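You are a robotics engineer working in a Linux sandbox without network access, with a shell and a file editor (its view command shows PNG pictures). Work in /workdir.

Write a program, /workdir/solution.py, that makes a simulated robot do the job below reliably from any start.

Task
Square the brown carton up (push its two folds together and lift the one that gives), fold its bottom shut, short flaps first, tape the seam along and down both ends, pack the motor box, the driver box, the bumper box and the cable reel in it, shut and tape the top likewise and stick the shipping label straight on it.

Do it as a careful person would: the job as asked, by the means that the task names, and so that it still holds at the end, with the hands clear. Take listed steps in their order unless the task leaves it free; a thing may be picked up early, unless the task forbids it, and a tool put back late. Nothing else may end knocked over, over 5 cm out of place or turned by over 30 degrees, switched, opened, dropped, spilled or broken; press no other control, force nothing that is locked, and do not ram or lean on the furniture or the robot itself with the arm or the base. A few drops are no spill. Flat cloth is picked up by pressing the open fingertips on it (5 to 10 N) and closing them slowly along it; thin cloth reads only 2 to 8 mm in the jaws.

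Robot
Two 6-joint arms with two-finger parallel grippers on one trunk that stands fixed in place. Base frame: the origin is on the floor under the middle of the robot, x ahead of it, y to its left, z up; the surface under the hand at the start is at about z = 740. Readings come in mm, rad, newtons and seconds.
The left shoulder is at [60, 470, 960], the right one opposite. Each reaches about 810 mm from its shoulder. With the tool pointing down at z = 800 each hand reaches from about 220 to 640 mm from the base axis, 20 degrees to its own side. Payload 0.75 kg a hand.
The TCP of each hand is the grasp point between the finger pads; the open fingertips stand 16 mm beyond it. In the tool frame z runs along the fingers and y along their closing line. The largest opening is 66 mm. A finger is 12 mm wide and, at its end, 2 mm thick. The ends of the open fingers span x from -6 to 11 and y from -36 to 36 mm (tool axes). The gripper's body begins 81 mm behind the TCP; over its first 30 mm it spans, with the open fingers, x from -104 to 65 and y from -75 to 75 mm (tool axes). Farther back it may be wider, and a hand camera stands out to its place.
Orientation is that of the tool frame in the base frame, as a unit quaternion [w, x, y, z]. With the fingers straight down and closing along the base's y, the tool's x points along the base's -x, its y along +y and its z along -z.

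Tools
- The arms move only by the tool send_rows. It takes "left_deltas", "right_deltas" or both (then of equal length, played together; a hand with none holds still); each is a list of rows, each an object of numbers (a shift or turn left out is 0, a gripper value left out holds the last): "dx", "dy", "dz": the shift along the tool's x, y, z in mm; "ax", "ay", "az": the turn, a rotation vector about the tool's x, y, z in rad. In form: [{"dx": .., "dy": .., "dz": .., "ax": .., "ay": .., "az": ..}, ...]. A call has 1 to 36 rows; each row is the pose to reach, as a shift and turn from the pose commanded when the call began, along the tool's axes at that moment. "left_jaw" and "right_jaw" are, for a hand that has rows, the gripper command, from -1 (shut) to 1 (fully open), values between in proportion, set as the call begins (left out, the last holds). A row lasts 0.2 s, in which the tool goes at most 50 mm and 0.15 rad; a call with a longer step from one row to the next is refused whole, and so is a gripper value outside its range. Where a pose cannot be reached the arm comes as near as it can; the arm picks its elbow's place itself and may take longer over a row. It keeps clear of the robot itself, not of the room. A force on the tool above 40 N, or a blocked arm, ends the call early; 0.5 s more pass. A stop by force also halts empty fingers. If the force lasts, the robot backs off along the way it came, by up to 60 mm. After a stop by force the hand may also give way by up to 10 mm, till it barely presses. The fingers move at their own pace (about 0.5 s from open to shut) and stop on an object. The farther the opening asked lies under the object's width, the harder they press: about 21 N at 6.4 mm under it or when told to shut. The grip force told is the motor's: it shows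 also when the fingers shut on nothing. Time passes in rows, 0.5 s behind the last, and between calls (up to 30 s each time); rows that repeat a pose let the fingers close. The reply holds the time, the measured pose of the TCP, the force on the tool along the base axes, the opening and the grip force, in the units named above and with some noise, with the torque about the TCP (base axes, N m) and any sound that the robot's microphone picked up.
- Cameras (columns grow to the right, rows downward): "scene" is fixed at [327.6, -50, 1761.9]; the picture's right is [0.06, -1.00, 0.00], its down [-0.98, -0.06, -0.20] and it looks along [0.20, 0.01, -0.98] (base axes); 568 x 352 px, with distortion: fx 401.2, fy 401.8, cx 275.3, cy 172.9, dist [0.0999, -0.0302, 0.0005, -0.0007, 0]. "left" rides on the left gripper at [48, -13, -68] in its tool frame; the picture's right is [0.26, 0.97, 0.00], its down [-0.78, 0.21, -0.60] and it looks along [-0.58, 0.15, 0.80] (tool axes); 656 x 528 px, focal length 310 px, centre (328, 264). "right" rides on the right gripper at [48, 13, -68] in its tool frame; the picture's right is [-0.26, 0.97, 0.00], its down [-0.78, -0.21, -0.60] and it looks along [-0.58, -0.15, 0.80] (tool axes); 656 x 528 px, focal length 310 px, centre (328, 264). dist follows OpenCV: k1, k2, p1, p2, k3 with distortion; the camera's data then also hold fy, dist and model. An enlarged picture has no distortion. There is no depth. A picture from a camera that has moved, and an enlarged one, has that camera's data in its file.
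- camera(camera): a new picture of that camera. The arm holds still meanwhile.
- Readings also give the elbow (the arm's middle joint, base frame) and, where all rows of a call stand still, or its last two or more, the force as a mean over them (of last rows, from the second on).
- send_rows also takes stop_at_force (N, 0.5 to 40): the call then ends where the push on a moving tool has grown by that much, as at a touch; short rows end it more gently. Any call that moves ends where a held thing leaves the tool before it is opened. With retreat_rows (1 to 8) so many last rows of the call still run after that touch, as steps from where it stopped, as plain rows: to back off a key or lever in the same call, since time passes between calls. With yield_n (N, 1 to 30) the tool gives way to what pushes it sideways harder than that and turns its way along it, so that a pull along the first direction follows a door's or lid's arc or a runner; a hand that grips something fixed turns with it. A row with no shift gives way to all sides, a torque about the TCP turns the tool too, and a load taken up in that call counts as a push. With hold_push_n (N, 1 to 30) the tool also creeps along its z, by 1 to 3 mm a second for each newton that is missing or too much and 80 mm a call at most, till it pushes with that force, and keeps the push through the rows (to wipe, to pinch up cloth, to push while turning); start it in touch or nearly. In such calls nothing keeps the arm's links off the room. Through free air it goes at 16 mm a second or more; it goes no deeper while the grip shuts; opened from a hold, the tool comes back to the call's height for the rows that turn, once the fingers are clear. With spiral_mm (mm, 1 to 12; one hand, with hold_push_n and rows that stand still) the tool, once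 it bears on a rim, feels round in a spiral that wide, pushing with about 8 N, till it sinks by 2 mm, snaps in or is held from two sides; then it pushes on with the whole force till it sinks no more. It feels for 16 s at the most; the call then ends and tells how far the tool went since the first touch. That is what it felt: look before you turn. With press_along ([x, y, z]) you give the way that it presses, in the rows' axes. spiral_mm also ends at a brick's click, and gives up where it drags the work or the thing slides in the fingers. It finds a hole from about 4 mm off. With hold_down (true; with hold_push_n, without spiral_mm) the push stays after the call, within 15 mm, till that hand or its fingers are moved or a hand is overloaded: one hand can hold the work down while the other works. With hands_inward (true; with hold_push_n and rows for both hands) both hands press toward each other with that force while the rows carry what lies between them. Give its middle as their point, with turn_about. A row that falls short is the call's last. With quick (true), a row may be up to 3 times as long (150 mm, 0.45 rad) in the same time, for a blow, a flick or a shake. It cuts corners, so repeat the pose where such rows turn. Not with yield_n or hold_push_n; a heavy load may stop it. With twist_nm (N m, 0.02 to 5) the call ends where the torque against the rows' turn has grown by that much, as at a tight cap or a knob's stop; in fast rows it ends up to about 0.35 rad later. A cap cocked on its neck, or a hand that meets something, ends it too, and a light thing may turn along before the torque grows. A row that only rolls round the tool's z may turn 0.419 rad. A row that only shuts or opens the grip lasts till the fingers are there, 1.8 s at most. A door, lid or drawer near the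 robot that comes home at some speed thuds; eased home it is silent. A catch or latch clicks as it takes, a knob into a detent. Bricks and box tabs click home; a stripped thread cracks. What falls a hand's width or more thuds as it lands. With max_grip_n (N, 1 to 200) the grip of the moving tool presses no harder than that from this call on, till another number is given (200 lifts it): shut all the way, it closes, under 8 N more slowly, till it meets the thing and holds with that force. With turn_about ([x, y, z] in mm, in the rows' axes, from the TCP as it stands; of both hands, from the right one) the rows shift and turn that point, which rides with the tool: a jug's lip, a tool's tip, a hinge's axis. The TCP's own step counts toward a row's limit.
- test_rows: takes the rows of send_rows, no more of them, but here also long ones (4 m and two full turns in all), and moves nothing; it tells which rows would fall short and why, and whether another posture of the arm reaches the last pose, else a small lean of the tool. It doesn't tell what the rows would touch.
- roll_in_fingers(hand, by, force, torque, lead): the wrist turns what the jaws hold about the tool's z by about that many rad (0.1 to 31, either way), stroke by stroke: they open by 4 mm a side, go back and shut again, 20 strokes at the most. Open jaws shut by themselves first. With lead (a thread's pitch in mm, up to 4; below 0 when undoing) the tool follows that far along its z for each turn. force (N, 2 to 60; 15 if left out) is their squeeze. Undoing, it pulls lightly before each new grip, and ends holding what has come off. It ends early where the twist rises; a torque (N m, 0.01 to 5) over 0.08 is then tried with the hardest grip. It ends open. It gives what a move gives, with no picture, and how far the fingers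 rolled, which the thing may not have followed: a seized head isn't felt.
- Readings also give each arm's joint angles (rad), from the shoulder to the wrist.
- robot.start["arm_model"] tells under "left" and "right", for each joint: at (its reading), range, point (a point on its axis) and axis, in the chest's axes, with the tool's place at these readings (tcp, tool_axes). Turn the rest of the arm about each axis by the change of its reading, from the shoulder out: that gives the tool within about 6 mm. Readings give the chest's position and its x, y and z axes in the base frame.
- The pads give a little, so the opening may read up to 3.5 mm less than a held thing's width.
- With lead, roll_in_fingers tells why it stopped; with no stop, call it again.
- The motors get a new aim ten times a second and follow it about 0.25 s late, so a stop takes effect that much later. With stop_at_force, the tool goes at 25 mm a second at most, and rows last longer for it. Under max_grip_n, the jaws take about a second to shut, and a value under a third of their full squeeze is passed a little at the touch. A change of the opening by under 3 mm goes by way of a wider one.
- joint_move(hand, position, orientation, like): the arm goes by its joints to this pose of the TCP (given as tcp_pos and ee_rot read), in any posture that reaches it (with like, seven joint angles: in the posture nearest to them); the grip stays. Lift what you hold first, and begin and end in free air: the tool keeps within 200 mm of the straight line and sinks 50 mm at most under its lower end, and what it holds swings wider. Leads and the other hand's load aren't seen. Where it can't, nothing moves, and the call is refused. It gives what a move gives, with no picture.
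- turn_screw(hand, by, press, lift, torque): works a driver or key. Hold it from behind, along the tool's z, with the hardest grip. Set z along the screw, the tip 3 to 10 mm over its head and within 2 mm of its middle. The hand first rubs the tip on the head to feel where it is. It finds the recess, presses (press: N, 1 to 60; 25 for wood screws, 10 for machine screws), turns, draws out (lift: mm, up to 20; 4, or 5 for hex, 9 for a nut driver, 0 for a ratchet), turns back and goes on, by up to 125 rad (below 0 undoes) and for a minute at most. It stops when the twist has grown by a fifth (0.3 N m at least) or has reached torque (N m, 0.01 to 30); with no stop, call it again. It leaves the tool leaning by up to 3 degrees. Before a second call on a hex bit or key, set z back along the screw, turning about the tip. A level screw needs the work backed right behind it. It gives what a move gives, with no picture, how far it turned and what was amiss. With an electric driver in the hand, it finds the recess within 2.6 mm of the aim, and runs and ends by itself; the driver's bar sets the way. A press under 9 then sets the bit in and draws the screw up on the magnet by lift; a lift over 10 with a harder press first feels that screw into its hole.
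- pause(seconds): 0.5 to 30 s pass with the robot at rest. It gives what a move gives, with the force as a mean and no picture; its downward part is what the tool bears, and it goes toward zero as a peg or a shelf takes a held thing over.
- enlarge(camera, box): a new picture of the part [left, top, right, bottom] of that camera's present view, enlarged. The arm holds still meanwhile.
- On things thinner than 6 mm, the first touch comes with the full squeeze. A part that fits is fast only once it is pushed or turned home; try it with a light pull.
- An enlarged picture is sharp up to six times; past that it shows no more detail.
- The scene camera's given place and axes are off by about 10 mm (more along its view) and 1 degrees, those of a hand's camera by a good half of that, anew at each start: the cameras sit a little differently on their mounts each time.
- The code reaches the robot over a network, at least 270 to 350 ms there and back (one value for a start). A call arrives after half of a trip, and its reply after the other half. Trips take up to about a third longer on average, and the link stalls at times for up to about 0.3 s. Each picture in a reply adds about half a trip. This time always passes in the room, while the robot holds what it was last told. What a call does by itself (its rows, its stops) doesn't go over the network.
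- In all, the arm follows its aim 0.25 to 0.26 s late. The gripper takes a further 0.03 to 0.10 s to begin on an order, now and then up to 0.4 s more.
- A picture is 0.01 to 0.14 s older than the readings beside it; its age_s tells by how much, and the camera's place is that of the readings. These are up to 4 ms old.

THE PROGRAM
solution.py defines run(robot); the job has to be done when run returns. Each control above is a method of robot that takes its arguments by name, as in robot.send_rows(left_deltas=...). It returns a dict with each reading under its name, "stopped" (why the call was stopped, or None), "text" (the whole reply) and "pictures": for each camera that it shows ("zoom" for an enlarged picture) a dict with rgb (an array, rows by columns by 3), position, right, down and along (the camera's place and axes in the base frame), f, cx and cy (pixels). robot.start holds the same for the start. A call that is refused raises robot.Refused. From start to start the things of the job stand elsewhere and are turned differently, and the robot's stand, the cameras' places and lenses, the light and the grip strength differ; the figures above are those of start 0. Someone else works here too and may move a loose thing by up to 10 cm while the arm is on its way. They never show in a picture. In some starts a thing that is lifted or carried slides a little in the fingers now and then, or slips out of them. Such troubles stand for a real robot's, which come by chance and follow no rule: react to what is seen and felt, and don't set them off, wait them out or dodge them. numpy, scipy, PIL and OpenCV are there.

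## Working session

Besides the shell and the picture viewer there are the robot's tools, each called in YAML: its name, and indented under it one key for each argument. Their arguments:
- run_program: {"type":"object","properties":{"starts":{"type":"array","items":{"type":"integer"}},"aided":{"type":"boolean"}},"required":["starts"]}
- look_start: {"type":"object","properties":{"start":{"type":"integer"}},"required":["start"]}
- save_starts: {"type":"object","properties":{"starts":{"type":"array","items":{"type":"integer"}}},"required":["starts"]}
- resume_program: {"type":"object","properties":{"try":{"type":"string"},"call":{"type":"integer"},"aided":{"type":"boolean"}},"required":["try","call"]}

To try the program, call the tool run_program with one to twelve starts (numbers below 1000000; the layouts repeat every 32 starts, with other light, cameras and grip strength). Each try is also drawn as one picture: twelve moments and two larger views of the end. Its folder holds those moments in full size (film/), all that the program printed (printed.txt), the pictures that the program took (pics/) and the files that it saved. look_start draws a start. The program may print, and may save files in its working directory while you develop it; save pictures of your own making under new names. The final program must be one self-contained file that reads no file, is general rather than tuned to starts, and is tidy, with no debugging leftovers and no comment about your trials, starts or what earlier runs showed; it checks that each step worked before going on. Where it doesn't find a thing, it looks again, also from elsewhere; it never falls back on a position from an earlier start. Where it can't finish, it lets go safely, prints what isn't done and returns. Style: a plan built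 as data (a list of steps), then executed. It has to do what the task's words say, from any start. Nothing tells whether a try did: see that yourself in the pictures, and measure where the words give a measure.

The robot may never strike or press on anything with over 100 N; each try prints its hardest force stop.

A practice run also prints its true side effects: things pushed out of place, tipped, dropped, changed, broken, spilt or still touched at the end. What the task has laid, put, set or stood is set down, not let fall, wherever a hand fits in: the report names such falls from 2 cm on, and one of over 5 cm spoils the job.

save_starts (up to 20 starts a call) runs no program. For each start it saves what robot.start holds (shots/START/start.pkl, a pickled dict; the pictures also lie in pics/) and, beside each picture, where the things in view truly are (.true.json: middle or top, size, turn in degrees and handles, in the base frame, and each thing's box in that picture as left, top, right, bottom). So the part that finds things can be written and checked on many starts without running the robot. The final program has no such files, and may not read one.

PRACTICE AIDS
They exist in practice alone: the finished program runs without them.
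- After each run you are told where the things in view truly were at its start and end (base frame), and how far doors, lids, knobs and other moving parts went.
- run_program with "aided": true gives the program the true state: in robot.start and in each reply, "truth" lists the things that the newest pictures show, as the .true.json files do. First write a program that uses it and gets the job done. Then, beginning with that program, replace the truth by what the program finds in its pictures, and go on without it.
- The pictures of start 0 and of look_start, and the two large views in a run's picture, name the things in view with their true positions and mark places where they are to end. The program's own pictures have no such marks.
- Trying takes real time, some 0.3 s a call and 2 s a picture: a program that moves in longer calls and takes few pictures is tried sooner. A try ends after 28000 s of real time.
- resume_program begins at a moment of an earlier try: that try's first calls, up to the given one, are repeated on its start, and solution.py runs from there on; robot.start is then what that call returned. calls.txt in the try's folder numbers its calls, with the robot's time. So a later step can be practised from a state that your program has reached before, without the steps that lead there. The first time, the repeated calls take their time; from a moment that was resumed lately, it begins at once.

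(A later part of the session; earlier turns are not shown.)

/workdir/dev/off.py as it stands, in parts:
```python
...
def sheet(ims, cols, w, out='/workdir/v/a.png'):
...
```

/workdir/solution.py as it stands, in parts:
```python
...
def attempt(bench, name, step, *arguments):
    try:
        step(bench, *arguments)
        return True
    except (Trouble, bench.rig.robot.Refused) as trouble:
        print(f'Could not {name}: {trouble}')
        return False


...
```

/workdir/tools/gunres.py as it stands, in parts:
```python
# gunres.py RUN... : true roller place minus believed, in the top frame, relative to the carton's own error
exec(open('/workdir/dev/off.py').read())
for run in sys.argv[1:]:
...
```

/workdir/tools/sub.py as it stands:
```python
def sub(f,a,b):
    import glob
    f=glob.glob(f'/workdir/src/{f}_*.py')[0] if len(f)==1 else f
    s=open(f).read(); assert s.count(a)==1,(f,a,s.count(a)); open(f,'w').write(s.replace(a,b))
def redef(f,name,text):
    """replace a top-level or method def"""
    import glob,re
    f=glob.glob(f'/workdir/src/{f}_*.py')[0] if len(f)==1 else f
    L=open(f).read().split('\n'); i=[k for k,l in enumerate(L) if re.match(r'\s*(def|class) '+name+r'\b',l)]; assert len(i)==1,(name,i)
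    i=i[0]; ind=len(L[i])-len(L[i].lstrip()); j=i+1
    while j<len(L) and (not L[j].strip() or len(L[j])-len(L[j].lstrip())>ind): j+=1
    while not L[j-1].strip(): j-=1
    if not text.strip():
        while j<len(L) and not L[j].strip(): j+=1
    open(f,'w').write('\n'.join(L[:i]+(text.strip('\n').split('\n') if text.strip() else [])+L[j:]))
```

View /workdir/runs/090_start1029/film.png

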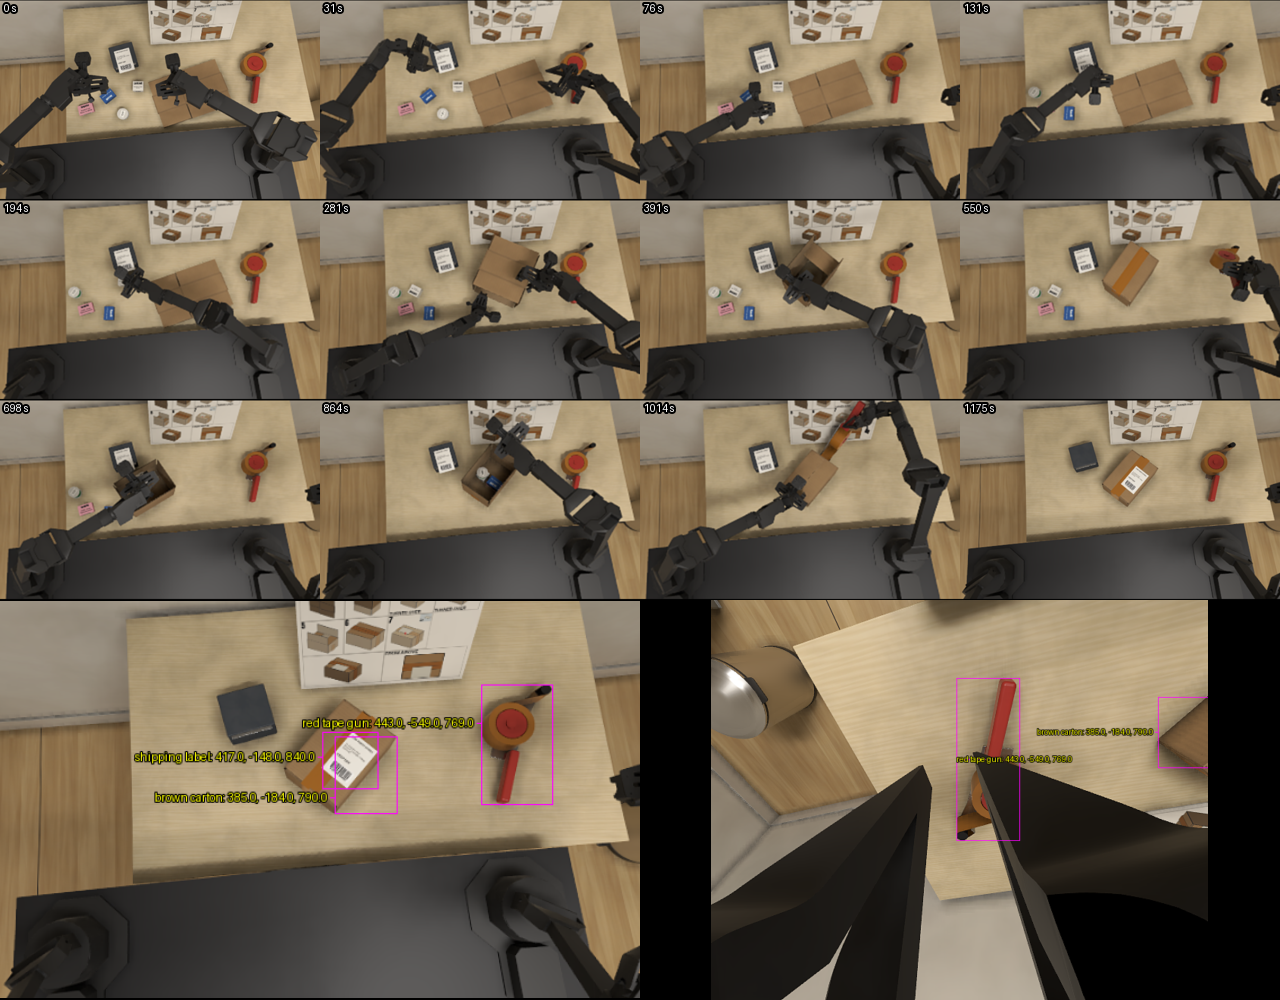

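```bash
cd /workdir && sed -n 281,680p src/h_steps.py
```

```text
def find_square(bench, *rolls):
    """Find the squared carton. It may stand top up (0) or bottom up (180), or lie on a long wall (90, -90)."""
    carton = bench.carton
    places = [carton.under @ pose({0: 50, 90: 79, 180: 124}[abs(roll)] * Z, rot(X, roll)) for roll in rolls]
    bench.find(carton, [(place, vec(walls, *carton.form[1:])) for place in places for walls in (88, 92)])


def stands(bench, end, work):
    return near(top_frame(bench.carton.place), top_frame(standing(bench.spots[work], end)), 20, 7)


def stand_up(bench):
    """Take the open carton by a flap and stand it, bottom up, where it is to be shut."""
    rig, carton = bench.rig, bench.carton
    find_square(bench, *((180, 90) if carton.place[2, 2] < -0.5 else (90, 180)))
    if stands(bench, -1, 'shut'):
        return
    way = list(tipping(carton.place, bench.spots['shut'] @ flat_pose(-4, -2, 0, -3)))  # folding will nudge it back
    bench.approach(left=bench.arms['left'].rest, right=backed(pinching(way[0]), 50), right_jaw=0)
    rig.move(right=pinching(way[0]), speed=70)
    rig.jaws(right=0, rest=3)
    expect(1.2 < rig.width('right') < 6, 'the fingers have missed the flap')
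    rig.move(right=list(map(pinching, way)), speed=100, rest=1)
    rig.jaws(right=30)
    rig.move(right=backed(pinching(way[-1]), 50))
    carton.place = way[-1]
    find_square(bench, 180, 90)
    expect(stands(bench, -1, 'shut'), 'the carton does not stand on its spot')


def carrying(way):
    return both([pivoting(axle, out, roll) for axle, roll in way for out in (0, 20)])


def carry(bench, way, force):
    """Hold the carton between two fingertips, and lead their axle through these places, each with a roll of the right hand."""
    move, (last, roll) = partial(bench.rig.move, harmless=SHORT), way[0]
    bench.approach(**pivoting(raised(last, 20), 22, roll), left_jaw=-1, right_jaw=-1, onward=carrying(way))
    move(**both([pivoting(last, 12, roll), pivoting(last, 1, roll)]), speed=40)
    for goal, roll in way:
        for t in np.linspace(0, 1, 2 + int(gap(last, goal)[1] / 10))[1:]:
            axle = between(last, goal, t)
            squeeze = dict(left=force * axle[:3, 0], right=-force * axle[:3, 0])
            move(**pivoting(axle, 0, roll), speed=50, turn=20, rest=3 * (goal is last), push=squeeze)
        last = goal
    move(**pivoting(last, 1, roll), speed=2, rest=1)
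    move(**pivoting(raised(last, 10), 25, roll), speed=50)


def ease_of_carrying(bench, way):
    return min(bench.ease(hand, poses, 0, bench.solids(bench.carton), bench.arms[hand].posture_through(poses))
               for hand, poses in carrying(way).items())


def slide(bench, spot, end):
    """The fingertips take the end walls in the middle, or as far beside it as reach asks."""
    under = pose((*bench.carton.middle[:2], TABLE), top_frame(bench.carton.place)[:3, :3])
    ways = [[(place @ pose((0, y, z)), 55) for place in (under, spot)]
            for y in (0, -15, 15, -30, 30, -45, 45, -60, 60) for z in ((80,) if end > 0 else (94, 120))]
    carry(bench, max(ways, key=lambda way: min(2, ease_of_carrying(bench, way))), 6 + 2 * end)


def way_over(bench, spot):
    """Lifted near its top, the carton swings round by its own weight; then it is rolled down over its edge."""
    place, level = bench.carton.place, top_frame(bench.carton.place)[:3, :3]
    side = np.sign(place[:3, 1] @ (Z - level[:, 1]))
    off, onward = -24 * place[2, 2], side * np.sign(place[:3, 0] @ level[:, 0])
    first, edge = pose(apply(place, (0, off * side, 37)), level), -79 * onward * Y
    arc = [spot @ pose(edge + rot(X, onward * angle) @ (0, onward * (79 + off), 86)) for angle in (45, 36, 27, 18, 9, 0)]
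    return [(first, 72), (pose((*first[:2, 3], TABLE + 150), level) @ pose(-20 * Y), 55),
            *((axle, 15) for axle in (raised(arc[0], 16), *arc))]


def shift(bench, work, end):
    """Stand the carton on the spot for some work, with its top (1) or its bottom (-1) up."""
    def arrived(spot, end, *rolls):
        carton.place = standing(spot, end)
        bench.park()
        find_square(bench, 90 - 90 * end, *rolls)

    carton, spot = bench.carton, bench.spots[work]
    find_square(bench, *([90 - 90 * end] if carton.place[2, 2] * end > 0.5 else [180, 90, -90, 0]))
    if carton.place[2, 2] * end < -0.5 and ease_of_carrying(bench, way_over(bench, spot)[:1]) < -6:
        slide(bench, bench.spots['shut'], -end)
        arrived(bench.spots['shut'], -end)
    if carton.place[2, 2] * end < 0.5:
        carry(bench, way_over(bench, spot), 6)
        arrived(spot, end, -90, 90, 180)
    elif not stands(bench, end, work):
        slide(bench, spot, end)
        arrived(spot, end)
    expect(stands(bench, end, work), 'the carton does not stand on its spot')


def flaps(end, long):
    """Where the angles of the two long or short flaps at one end are in the carton's form."""
    return [3 + 2 * end + long, 5 + 2 * end + long]


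def find_folded(bench, which, *likely):
    """Find the carton, with some of its flaps at one of the likely sets of angles."""
    forms = np.tile(bench.carton.form, (len(likely), 1))
    forms[:, which] = likely
    bench.find(bench.carton, [(bench.carton.place, form) for form in forms])


def fold_short_flap(bench, end, side):
    """Fold it in, then crease it against its wall so that it stays down."""
    rig, carton = bench.rig, bench.carton
    if end > 0:
        shift(bench, 'shut', end)
    else:
        stand_up(bench)
    top = top_frame(carton.place)
    bench.approach(left=bench.arms['left'].rest, right=top @ roofing(side, 0, 40), right_jaw=1)
    rig.move(right=top @ roofing(side, 0, 6), speed=60)
    rig.move(right=top @ roofing(side, 3), speed=10, push=dict(right=-7 * Z))
    rig.move(right=[top @ roofing(side, angle) for angle in range(15, 91, 15)], speed=50, push=dict(right=-6 * Z))
    rig.move(right=top @ creasing(side, 52, -24), speed=45, push=dict(right=-4 * Z))
    expect(rig.lag('right')[2] < 12, 'the fingers have missed the wall')
    rig.move(right=top @ creasing(side, 24, -33), right_jaw=jaw(24), speed=40, rest=6, push=dict(right=-3 * Z))
    rig.call('pause', seconds=9)
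    rig.move(right=top @ creasing(side, 45, -25), right_jaw=jaw(50), speed=40)
    rig.move(right=top @ creasing(side, 50, 60), speed=70)
    bench.park('right')
    flap = flaps(end, False)[int(side * carton.place[:3, 0] @ top[:3, 0] < 0)]
    find_folded(bench, flap, 90, 45, 0)
    expect(carton.form[flap] > 72, 'the short flap does not stay down')


def fold_long_flaps(bench, end):
    """Both hands fold theirs at once, so that the carton is not pushed away. They spring back to about 51 degrees."""
    def folded(expected):
        find_folded(bench, flaps(end, True), (expected, expected), *itertools.product((51, 20), repeat=2))
        return min(carton.form[flaps(end, True)]) > 42

    rig, carton = bench.rig, bench.carton
    done = folded(max(carton.form[flaps(end, True)]))
    shift(bench, 'shut', end)
    if done:
        return
    top = top_frame(carton.place)
    bench.approach(**folding(top, 0, 25, 20), left_jaw=-1, right_jaw=-1)
    rig.move(**folding(top, 0, 10), speed=60)
    for first, last, force in ((0, 25, 7), (25, 48, 10), (48, 70, 10), (70, 90, 8)):
        push = {hand: force * top[:3, :3] @ (0, -arm.side * cos(last - 8), -sin(last - 8)) for hand, arm in bench.arms.items()}
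        rig.move(**both([folding(top, angle) for angle in np.linspace(first, last, 4)]), speed=45, push=push)
    rig.call('pause', seconds=5)
    misses = [rig.lag(hand)[2] for hand in HANDS]
    rig.move(**both([folding(top, 70), folding(top, 50), folding(top, 50, 20, 40)]), speed=60)
    bench.park()
    expect(max(misses) < 18 and folded(51), 'the long flaps do not stay folded')


# ---------------------------------------------------------------- steps: taping

def way_to_gun(bench, place):
    """Poses before, on and over the gun's handle. The hand is twisted and steepened only as far as room asks."""
    twists = [flat_pose(-76, -26, 0, turn) @ pose((76, 26, 0)) for turn in (0, 4, -4, 8, -8, 12, -12, 16, -16)]
    grips = [place @ twist @ gun_grip(droop) for twist in twists for droop in (0, -10, -20, 12)]
    return max(([backed(grip, 80), grip, raised(grip, 120)] for grip in grips),
               key=lambda way: min(2, bench.ease('right', [*way, between(*way[:2], 0.5)], OPEN, bench.solids(bench.gun))))


def drooping(place, down):
    """The hand's way up from the handle of the lying gun, while that stays on its nose and turns in the fingers."""
    handle, tilt = down[:3, 3] - apply(place, (117, 0, -29)), np.degrees(np.arccos(-down[2, 2]))
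    return [pose(rot(place[:3, 1], droop) @ handle - handle) @ down for droop in np.linspace(0, 53 - tilt, 6)]


def take_gun(bench):
    """Its handle is raised in a light grip till the end rests against the hand; then it is gripped hard and lifted."""
    rig, gun, arm = bench.rig, bench.gun, bench.arms['right']
    find_flat(bench, gun)
    bench.go(right=way_to_gun(bench, gun.place)[0], right_jaw=1, rest=1)
    bench.confirm(gun, 'right')
    way = drooping(gun.place, way_to_gun(bench, gun.place)[1])
    rig.move(right=way[0], speed=60)
    rig.jaws(right=0, rest=6, max_grip_n=10)
    expect(17 < rig.width('right') < 27, 'the fingers have missed the handle')
    arm.hold(gun, gun_grip(27), 1.5)
    bench.homes.setdefault(gun.name, gun.place)
    rig.move(right=way, speed=45)
    rig.jaws(right=0, rest=3, max_grip_n=200)
    arm.hold(gun, arm.grip, 3)
    rig.move(right=raised(way[-1], 30), speed=45)
    check_gun(bench)


def check_gun(bench):
    expect(bench.check_hold('right') > 0.55 and near(bench.arms['right'].grip, gun_grip(27), 20, 7), 'the tape gun sits askew')


# The roller's way (x, z, pitch), the push on it (x, z), the speed, and where the left hand holds meanwhile.
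STROKES = [([(142, 0, 22), (136, -50, 34)], (0, 0), 60, SEAM_HOLD),
           ([(126, -50, 34)] * 4, (-7, 0), 15, SEAM_HOLD),
           ([(126, -30, 34)], (-7, 0), 15, SEAM_HOLD),
           ([(126, -9, 34)], (-7, 0), 15, SEAM_HOLD),
           ([(124, 24, 20), (100, 22, 7)], (0, 0), 30, SEAM_HOLD),
           ([(100, 14, 7)], (-1, -8), 20, SEAM_HOLD),
           ([(20, 14, -5)], (-1, -8), 40, SEAM_HOLD),
           ([(-40, 14, -14)], (1, -7), 40, FLAP_HOLD),
           ([(-100, 14, -25)], (1, -7), 40, FLAP_HOLD),
           ([(-108, 22, -35), (-134, 16, -48), (-134, -9, -62)], (0, 0), 30, FLAP_HOLD),
           ([(-126, -9, -62)] * 4, (7, 0), 15, FLAP_HOLD),
           ([(-126, -24, -62)], (7, 0), 15, FLAP_HOLD),
           ([(-126, -44, -62)], (7, 0), 15, FLAP_HOLD),
           ([(-134, -48, -62)], (0, 0), 30, FLAP_HOLD),
           ([(-160, -48, -30), (-175, 0, -20), (-175, 50, -15)], (0, 0), 80, FLAP_HOLD)]


def rolling(bench, top, x, z, pitch, y):
    """The hand with the roller at this point. The more the gun leans, reach allowing, the less a wall pries it in the fingers."""
    options = [top @ pose((x, y, z), rot(X, cant)) @ taping(0, 0, angle) @ bench.arms['right'].grip
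               for angle in (pitch, *range(pitch - 2, 4, -2)) for cant in ((0, 4, 8) if x > 114 else (0,))]
    return max(options, key=lambda option: min(1, bench.ease('right', [option], 22, bench.solids(bench.carton))))


def lay_tape(bench, end, aside):
    """Roll tape up the far wall, along the seam and down the near wall, while the left hand holds the flaps shut."""
    rig, carton, arm = bench.rig, bench.carton, bench.arms['right']
    top, hold = top_frame(carton.place), SEAM_HOLD
    bench.approach(left=raised(top @ hold, 70), right=top @ taping(140, 45, 6, -70) @ arm.grip, left_jaw=1)
    rig.move(left=raised(top @ hold, 36), speed=45)
    rig.move(left=raised(top @ hold, 16), speed=25, push=dict(left=-9 * Z))
    rig.move(left=top @ hold, left_jaw=jaw(44), speed=20, push=dict(left=-15 * Z))
    carton.form[flaps(end, True) + flaps(end, False)] = 90
    carton.place = bench.glimpse()
    expect(rig.lag('left')[2] < 9, 'the flaps do not shut')
    check_gun(bench)
    top, arm.contact, trim, rise = top_frame(carton.place), apply(inv(arm.grip), ROLLER), aside, 0
    for way, (along, down), speed, next_hold in STROKES:
        if next_hold is not hold:
            rig.move(left=[raised(top @ hold, 25), raised(top @ next_hold, 25)], left_jaw=jaw(20), speed=80)
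            rig.move(left=top @ next_hold, speed=30, push=dict(left=-12 * Z))
            hold = next_hold
        rig.move(right=[rolling(bench, top, x, z + rise, pitch, trim) for x, z, pitch in way], left=top @ hold, speed=speed,
                 push=dict(right=top[:3, :3] @ (along, 0, down), left=top[:3, :3] @ (-along / 2, 0, -14)))
        expect(norm(rig.lag('right')) < 28 and (rig.lag('right')[2] > -12 or not down), 'the roller has left its way')
        roller = apply(inv(top) @ rig.where('right'), arm.contact)
        trim = np.clip(trim + 0.6 * (aside - roller[1]), aside - 8, aside + 8)
        rise = np.clip(0.7 * (126 - roller[0]), 0, 12) * (along < -1)  # the more the far wall pries the gun, the lower its roller
    arm.contact = np.zeros(3)
    bench.passes[end] += 1
    rig.move(left=raised(top @ pose(40 * Y) @ hold, 50), speed=60)
    bench.go(left=bench.arms['left'].rest, right=raised(way_to_gun(bench, bench.homes[bench.gun.name])[1], 150))


def put_gun_back(bench):
    """Set its nose down first, then lower the handle till it lies flat."""
    rig, gun, arm = bench.rig, bench.gun, bench.arms['right']
    home = bench.homes[gun.name]
    back, down, _ = way_to_gun(bench, home)
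    way = drooping(home, down)[::-1]
    bench.go(right=raised(way[0], 55))
    rig.move(right=raised(way[0], 20), speed=60)
    arm.hold(gun, arm.grip, 1.5)
    rig.move(right=way, speed=40, push=dict(right=-3 * Z))
    arm.hold(None)
    rig.move(right=down, right_jaw=1, rest=3)
    rig.move(right=back, speed=90)
    gun.place = home


def tape_contrast(bench, view, line):
    """How much warmer in colour than the card beside it a line along the seam looks; 0 on the wall that is turned away."""
    carton, facing = copy(bench.carton), bench.arms[view.camera].side * line[:, 0] < 110
    refine(carton, [view], rounds=((30, False), *NEAR_BY))
    lines = np.array([apply(top_frame(carton.place), line + y * Y) for y in (-11, 11, -38, 38)])
    warmth = sample(view.tones, view.pixels(lines)) @ (1, -1, 0)
    return facing * (warmth[:2].mean(0) - np.median(warmth[2:, facing]))


def taped(bench, end):
    """Either hand looks from its end: the tape must show along the seam and well down both walls."""
    def viewpoint(hand):
        arm = bench.arms[hand]
        options = [arm.looking(*apply(top, [(-arm.side * x, y, 130), (-arm.side * 100, 0, -5)]), spin)
                   for x in (235, 210) for y in (0, -50, 50, -100) for spin in range(-180, 180, 30)]
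        return max(options, key=lambda option: min(25, bench.ease(hand, [option], OPEN, bench.solids())))

    find_folded(bench, flaps(end, True), (90, 90), (51, 51))
    top, depth = top_frame(bench.carton.place), 50 if bench.passes[end] < 3 else 32
    bench.go(left=viewpoint('left'), right=viewpoint('right'), left_jaw=1, right_jaw=1, rest=1)
    half = np.vstack([np.linspace((0, 0, 2), (104, 0, 2), 30), np.linspace((114, 0, -8), (114, 0, -depth), 30)])
    line = np.vstack([half, half * (-1, 1, 1)])
    contrasts = [tape_contrast(bench, bench.rig.view(hand), line) for hand in HANDS]
    return np.max(contrasts, 0).min() > 0.2


def tape(bench, end):
    """Should the seam have to be gone over again, the roller runs a little to one side or the other."""
    if not (bench.passes[end] and taped(bench, end)):
        fold_long_flaps(bench, end)
        take_gun(bench)
        lay_tape(bench, end, (5, 10, 0)[bench.passes[end] % 3])
        put_gun_back(bench)
        expect(taped(bench, end), 'the tape has gaps')
    bench.carton.form[flaps(end, True) + flaps(end, False)] = 90


def tidy_gun(bench):
    def at_home():
        bench.park('right')
        find_flat(bench, bench.gun)
        return near(bench.gun.place, bench.homes[bench.gun.name], 30, 18)

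    if not at_home():
        take_gun(bench)
        put_gun_back(bench)
        expect(at_home(), 'the tape gun is not back in its place')


# ---------------------------------------------------------------- steps: packing

def packed(bench, good):
    return np.all(np.abs(apply(inv(bench.carton.place), good.middle)) < (105, 70, 45))


def pack(bench, name, y):
    """Set one of the goods into the carton, at y across it and on top of what is there."""
    good = bench.goods[name]
    shift(bench, 'pack', 1)
    bench.find(good)
    if not packed(bench, good):
        find_flat(bench, good)
        grip, room = packing_grip(bench, good)
        if room < 1:
            shift(bench, 'shut', 1)
            find_flat(bench, good)
            set_aside(bench, good, cloud(map(bulk, bench.spots.values())))
            raise Trouble(f'the {name} lay where the left hand could not take it')
        top, turn = top_frame(bench.carton.place), good_grip(good, PACKING_TILT, PACKING_DEPTH) @ inv(grip)
        floor = max(other.form[2] * (norm((other.middle - apply(top, y * Y))[:2]) < 48) for other in bench.goods.values())
        places = [top @ slot(y, floor + good.form[2] / 2, up) @ turn
                  for up in (185 - floor, 140 - floor, 95 - floor, 1 if floor else max(6, 38 - good.form[2]))]
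        bench.park('right')
        pick(bench, 'left', good, grip)
        bench.approach(left=places[0] @ grip)
        bench.check_hold('left')
        put(bench, 'left', places)
        bench.park('left')
        bench.find(good)
        expect(packed(bench, good), f'the {name} is not in the carton')
    bench.things.remove(good)


# ---------------------------------------------------------------- steps: the label

def take_label(bench):
    """Pinch the end that stands over the feeder's edge, peel it up and bring it over the carton."""
    rig, feeder, arm = bench.rig, bench.feeder, bench.arms['left']
    bench.park()
    bench.find(feeder)
    bench.go(left=feeder.place @ pose(-32 * X) @ LABEL_GRIP, left_jaw=jaw(23), rest=1)
    rig.move(left=feeder.place @ LABEL_GRIP, speed=40)
    rig.jaws(left=0, rest=3)
    rig.move(left=[feeder.place @ pose((x, 0, z)) @ LABEL_GRIP for x, z in ((0, 15), (0, 40), (-40, 80))], speed=40)
    arm.hold(bench.label, pose(-42 * X, rot(Y, -41)) @ pose(42 * X) @ LABEL_GRIP)
    bench.go(left=raised(laying(label_spot(bench.carton), 42), 25))
    view = bench.close_up(feeder)
    if sample(view.coloured('dark'), view.pixels(apply(feeder.place, grid((-15, -30), (50, 31), 5, 0)))).mean() < 0.6:
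        arm.hold(None)
    expect(arm.thing, 'the label has stayed on the feeder')


def stick_label(bench):
    """Its hanging end lands first. The right hand holds it down while the left one slides out from under it."""
    rig = bench.rig
    bench.find(bench.carton)
    spot = label_spot(bench.carton)
    arc = [laying(spot, angle) for angle in (42, 34, 26, 18, 10, 3)]
    bench.approach(left=raised(arc[0], 25), right=raised(dabbing(spot, [90])[0], 40), right_jaw=jaw(52))
    rig.move(left=arc, speed=25)
    rig.move(right=dabbing(spot, (48, 22, -4))[:-1], speed=70)
    bench.arms['left'].hold(None)
    rig.jaws(left=6)
    rig.move(left=[spot @ pose((x, 0, z), rot(Y, z / 2)) @ LABEL_GRIP for x, z in ((-45, 6), (-65, 40))], speed=30)
    rig.move(right=dabbing(spot, (-4, -26, -48))[4:], speed=70)
    rig.jaws(right=18)
    rig.move(right=dabbing(spot, (-48, -24, 0, 24, 48)), speed=70)
    rig.move(right=raised(bench.arms['right'].goal, 40))


def look_over(bench):
    bench.park()
    bench.find(bench.carton)
    spot = label_spot(bench.carton)
    bench.find(bench.label, [(spot, bench.label.form)])
    expect(near(bench.label.place, spot, 40, 8), 'the label is not straight on the carton')
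```

```bash
cd /workdir && cat > tools/pics.py <<'E'
# pics.py RUN_startS cols width first last [cams] : sheet of the program's own pictures numbered first..last
exec(open('/workdir/dev/off.py').read())
r,cols,w,a,b=sys.argv[1],*map(int,sys.argv[2:6]); cams=sys.argv[6:] or ['zoom','left','right','scene']
ims=[]
for f in sorted(glob.glob(f'runs/{r}/pics/*.png')):
    n,c=os.path.basename(f)[:-4].split('_')
    if a<=int(n)<=b and c in cams:
        im=cv2.resize(np.array(Image.open(f).convert('RGB')),(w,int(w*.68)),interpolation=cv2.INTER_AREA); cv2.putText(im,f'{n}{c[0]}',(3,14),0,.45,(255,255,0),1); ims.append(im)
sheet(ims,cols,w)
E
ls runs/090_start1051/pics/*.png | xargs -n1 basename | sed 's/.png//;s/_zoom/z/;s/_left/l/;s/_right/r/;s/_scene/s/' | tr '\n' ' '; grep -v "send_rows$\|camera$\|enlarge$" runs/090_start1051/calls.txt | tr '\n' ';'
```

```text
000l 000r 000s 006s 007z 010l 011r 013l 014r 017l 019r 022l 023r 026l 027r 031z 032z 035s 036z 039l 041z 043z 045s 046z 049l 051z 052z 055s 056z 059l 061z 064s 065z 068l 072l 073r 076z 079l 085l 091z 092z 094l 100l 106z 107z 110z 115z 116z 119z 134z 135z 139z 147z 148z 150z 163z 164z 168z 180z 181z 182z 185z 195z 196z 197z 198z 200r 207r 210z 214z 215r 244z 247l 248r 250z 251z 254z 272z 273z 274z 275z 279l 284z 285l 291z 292z 293z 294z 297l 305z 306z 307z 310l 317z 318l 323z 325s 326z 328l 330z 331z 332z 335l 340z 341l 347z 349s 350z 352l 354z 355z 356z 358s 359z 361l 365l 370z 371l 377z 379s 380z 382l 384z 386z 396z 399z 411z 412z 415z 429z 430z 431z 433z 442z 443z 444z 445z 448r 454r 456z 460z 461r 487z 490l 491r 493z 499z 500z 502z 513z 514z 516z 1 0.9 s joint_move;2 2.0 s joint_move;106 237.3 s pause;128 298.0 s pause;143 345.7 s pause;158 386.6 s pause;260 634.7 s joint_move;359 872.6 s pause;375 921.1 s pause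;378 926.0 s joint_move;391 963.5 s pause;
```

```bash
cd /workdir && python3 tools/pics.py 090_start1051 5 250 293 331
```

```text
(no output)
```

View /workdir/v/a.png

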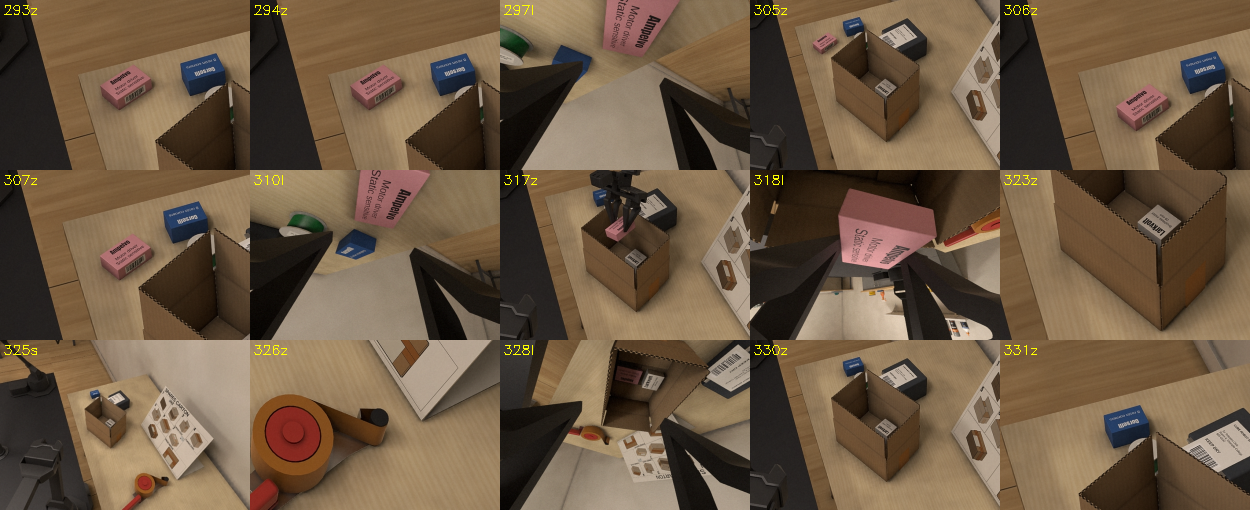

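```bash
cd /workdir && sed -n 113,205p src/f_bench.py
```

```text
            fits.append((support - doubt, thing.place, thing.form))
        support, thing.place, thing.form = max(fits, key=lambda fit: fit[0])
        return support

    def overlook(self, point, yaw):
        """A picture of a point from above, taken by the nearer hand; it is widest along this yaw."""
        hand = HANDS[int(point[1] < 0)]
        arm = self.arms[hand]
        way = (point - arm.shoulder)[:2]
        eye = point - 380 * lean(heading(way), np.interp(norm(way), (300, 760), (0, 46)))
        spin = heading(way) + wrap(yaw + 90 - heading(way), 180)
        self.go(**{hand: arm.looking(eye, point, spin, 0.48), hand + '_jaw': 1}, rest=1)
        view = self.rig.view(hand)
        self.park(hand)
        return view

    def glances(self, thing):
        """Pictures to seek a thing in, and how far: from the scene camera, then with the arms away, then from the hands."""
        last = thing.middle
        yield self.close_up(thing), 130
        self.park()
        spot(self.rig.view('scene'), thing, 800, thing.yaws, self.solids(thing), self.table)
        yield self.close_up(thing), 800
        for place in (thing.place, *(flat_pose(460, y, TABLE, 0) for y in (280, 40, -200, -400, -600))):
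            point = np.clip(place[:3, 3], (300, -640, TABLE), (660, 440, TABLE + 60))
            yield self.overlook(point, heading(place[:, 0])), 300 + norm(point - last)

    def find(self, thing, states=None):
        """Bring a thing's place up to date. What is unexpected in the scene camera is looked at from a hand as well."""
        states = states or thing.states()
        thing.place, thing.form = place, form = states[0]
        best = 0.35, place, form
        for view, radius in self.glances(thing):
            support = self.recognise(thing, view, radius, thing.yaws, states)
            if support > 0.5 and near(thing.place, place, 30, 12) and np.allclose(thing.form, form, atol=15) and not thing.astray:
                return
            if view.camera in HANDS:
                support = (support + 0.2 * thing.astray) * (gap(view.place, thing.place)[0] < 600)
            else:
                support *= view.shows(view.pixels(cloud(thing.solids()))).mean()
            best = max(best, (support, thing.place, thing.form), key=lambda fit: fit[0])
            thing.place, thing.form = best[1:]
            if best[0] > (0.65 if view.camera in HANDS else 0.9):
                break
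        if best[0] < 0.5:
            thing.place, thing.form = place, form
            raise Trouble(f'the {thing.name} is nowhere to be seen')
        thing.astray = False

    def confirm(self, thing, hand):
        """Make sure with the hand's own camera that a thing is where it should be, and see where exactly."""
        view, known = self.rig.view(hand), thing.place
        support = self.recognise(thing, view, 12, [0], thing.states())
        if support < 0.75:
            support = max(support, self.recognise(thing, view, 150, range(-40, 41, 10), thing.states()))
        if support < 0.3:
            thing.place, thing.astray = known, True
        expect(near(thing.place, known, 20, 15) and not thing.astray, f'the {thing.name} is not where it should be')

    def glimpse(self):
        """The carton's place in a picture taken with the hands at work; as it was known if they hide too much of it."""
        carton, known = self.carton, self.carton.place
        support = self.recognise(carton, self.close_up(carton), 100, [0], [(known, carton.form)])
        seen, carton.place = carton.place, known
        return seen if support > 0.45 else known

    def approach(self, **options):
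        """Go to the carton, and make sure that it has not been moved meanwhile."""
        self.go(**options)
        expect(near(self.glimpse(), self.carton.place, 7, 3.5), 'the carton has been moved')

    def check_hold(self, hand):
        """Make sure that the hand still has its thing, and see how that sits in the fingers."""
        arm, view, tool = self.arms[hand], self.rig.view(hand), self.rig.where(hand)
        expect(not self.rig.lost(hand), f'the {arm.thing.name} has slipped out of the fingers')

        def fit(slide, rounds):
            def change(numbers):
                arm.thing.place = tool @ small_pose(numbers) @ inv(pose(slide) @ arm.grip)

            change(np.zeros(6))
            support, = adjust([(view, arm.thing)], change, (5, 1, 5, 0.02, 0.2, 0.02), rounds)
            return support, inv(arm.thing.place) @ tool

        fits = [fit((x, 0, z), ((12, False), *FINE)) for x in (0, -8, 8, -16) for z in (0, -5, 5)]
        fits += [fit(0 * X, ((25, False), (12, False), *FINE)), fit(0 * X, ((60, True), (30, True), *COARSE))]
        support, grip = max(fits, key=lambda fit: fit[0])
        if support > 0.5:
            arm.grip = grip
        return support
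```

```bash
cd /workdir && python3 - <<'E'
exec(open('tools/sub.py').read())
sub('i',"""    except (Trouble, bench.rig.robot.Refused) as trouble:
""","""    except (Trouble, bench.rig.robot.Refused, ValueError) as trouble:  # the last: a picture showed too little to work with
""")
E
cat src/[a-y]_*.py > solution.py && mkdir -p dev/bak/src092 && cp src/*.py dev/bak/src092/ && python3 tools/smoke.py 091_start1044
```

```text
Done.
```

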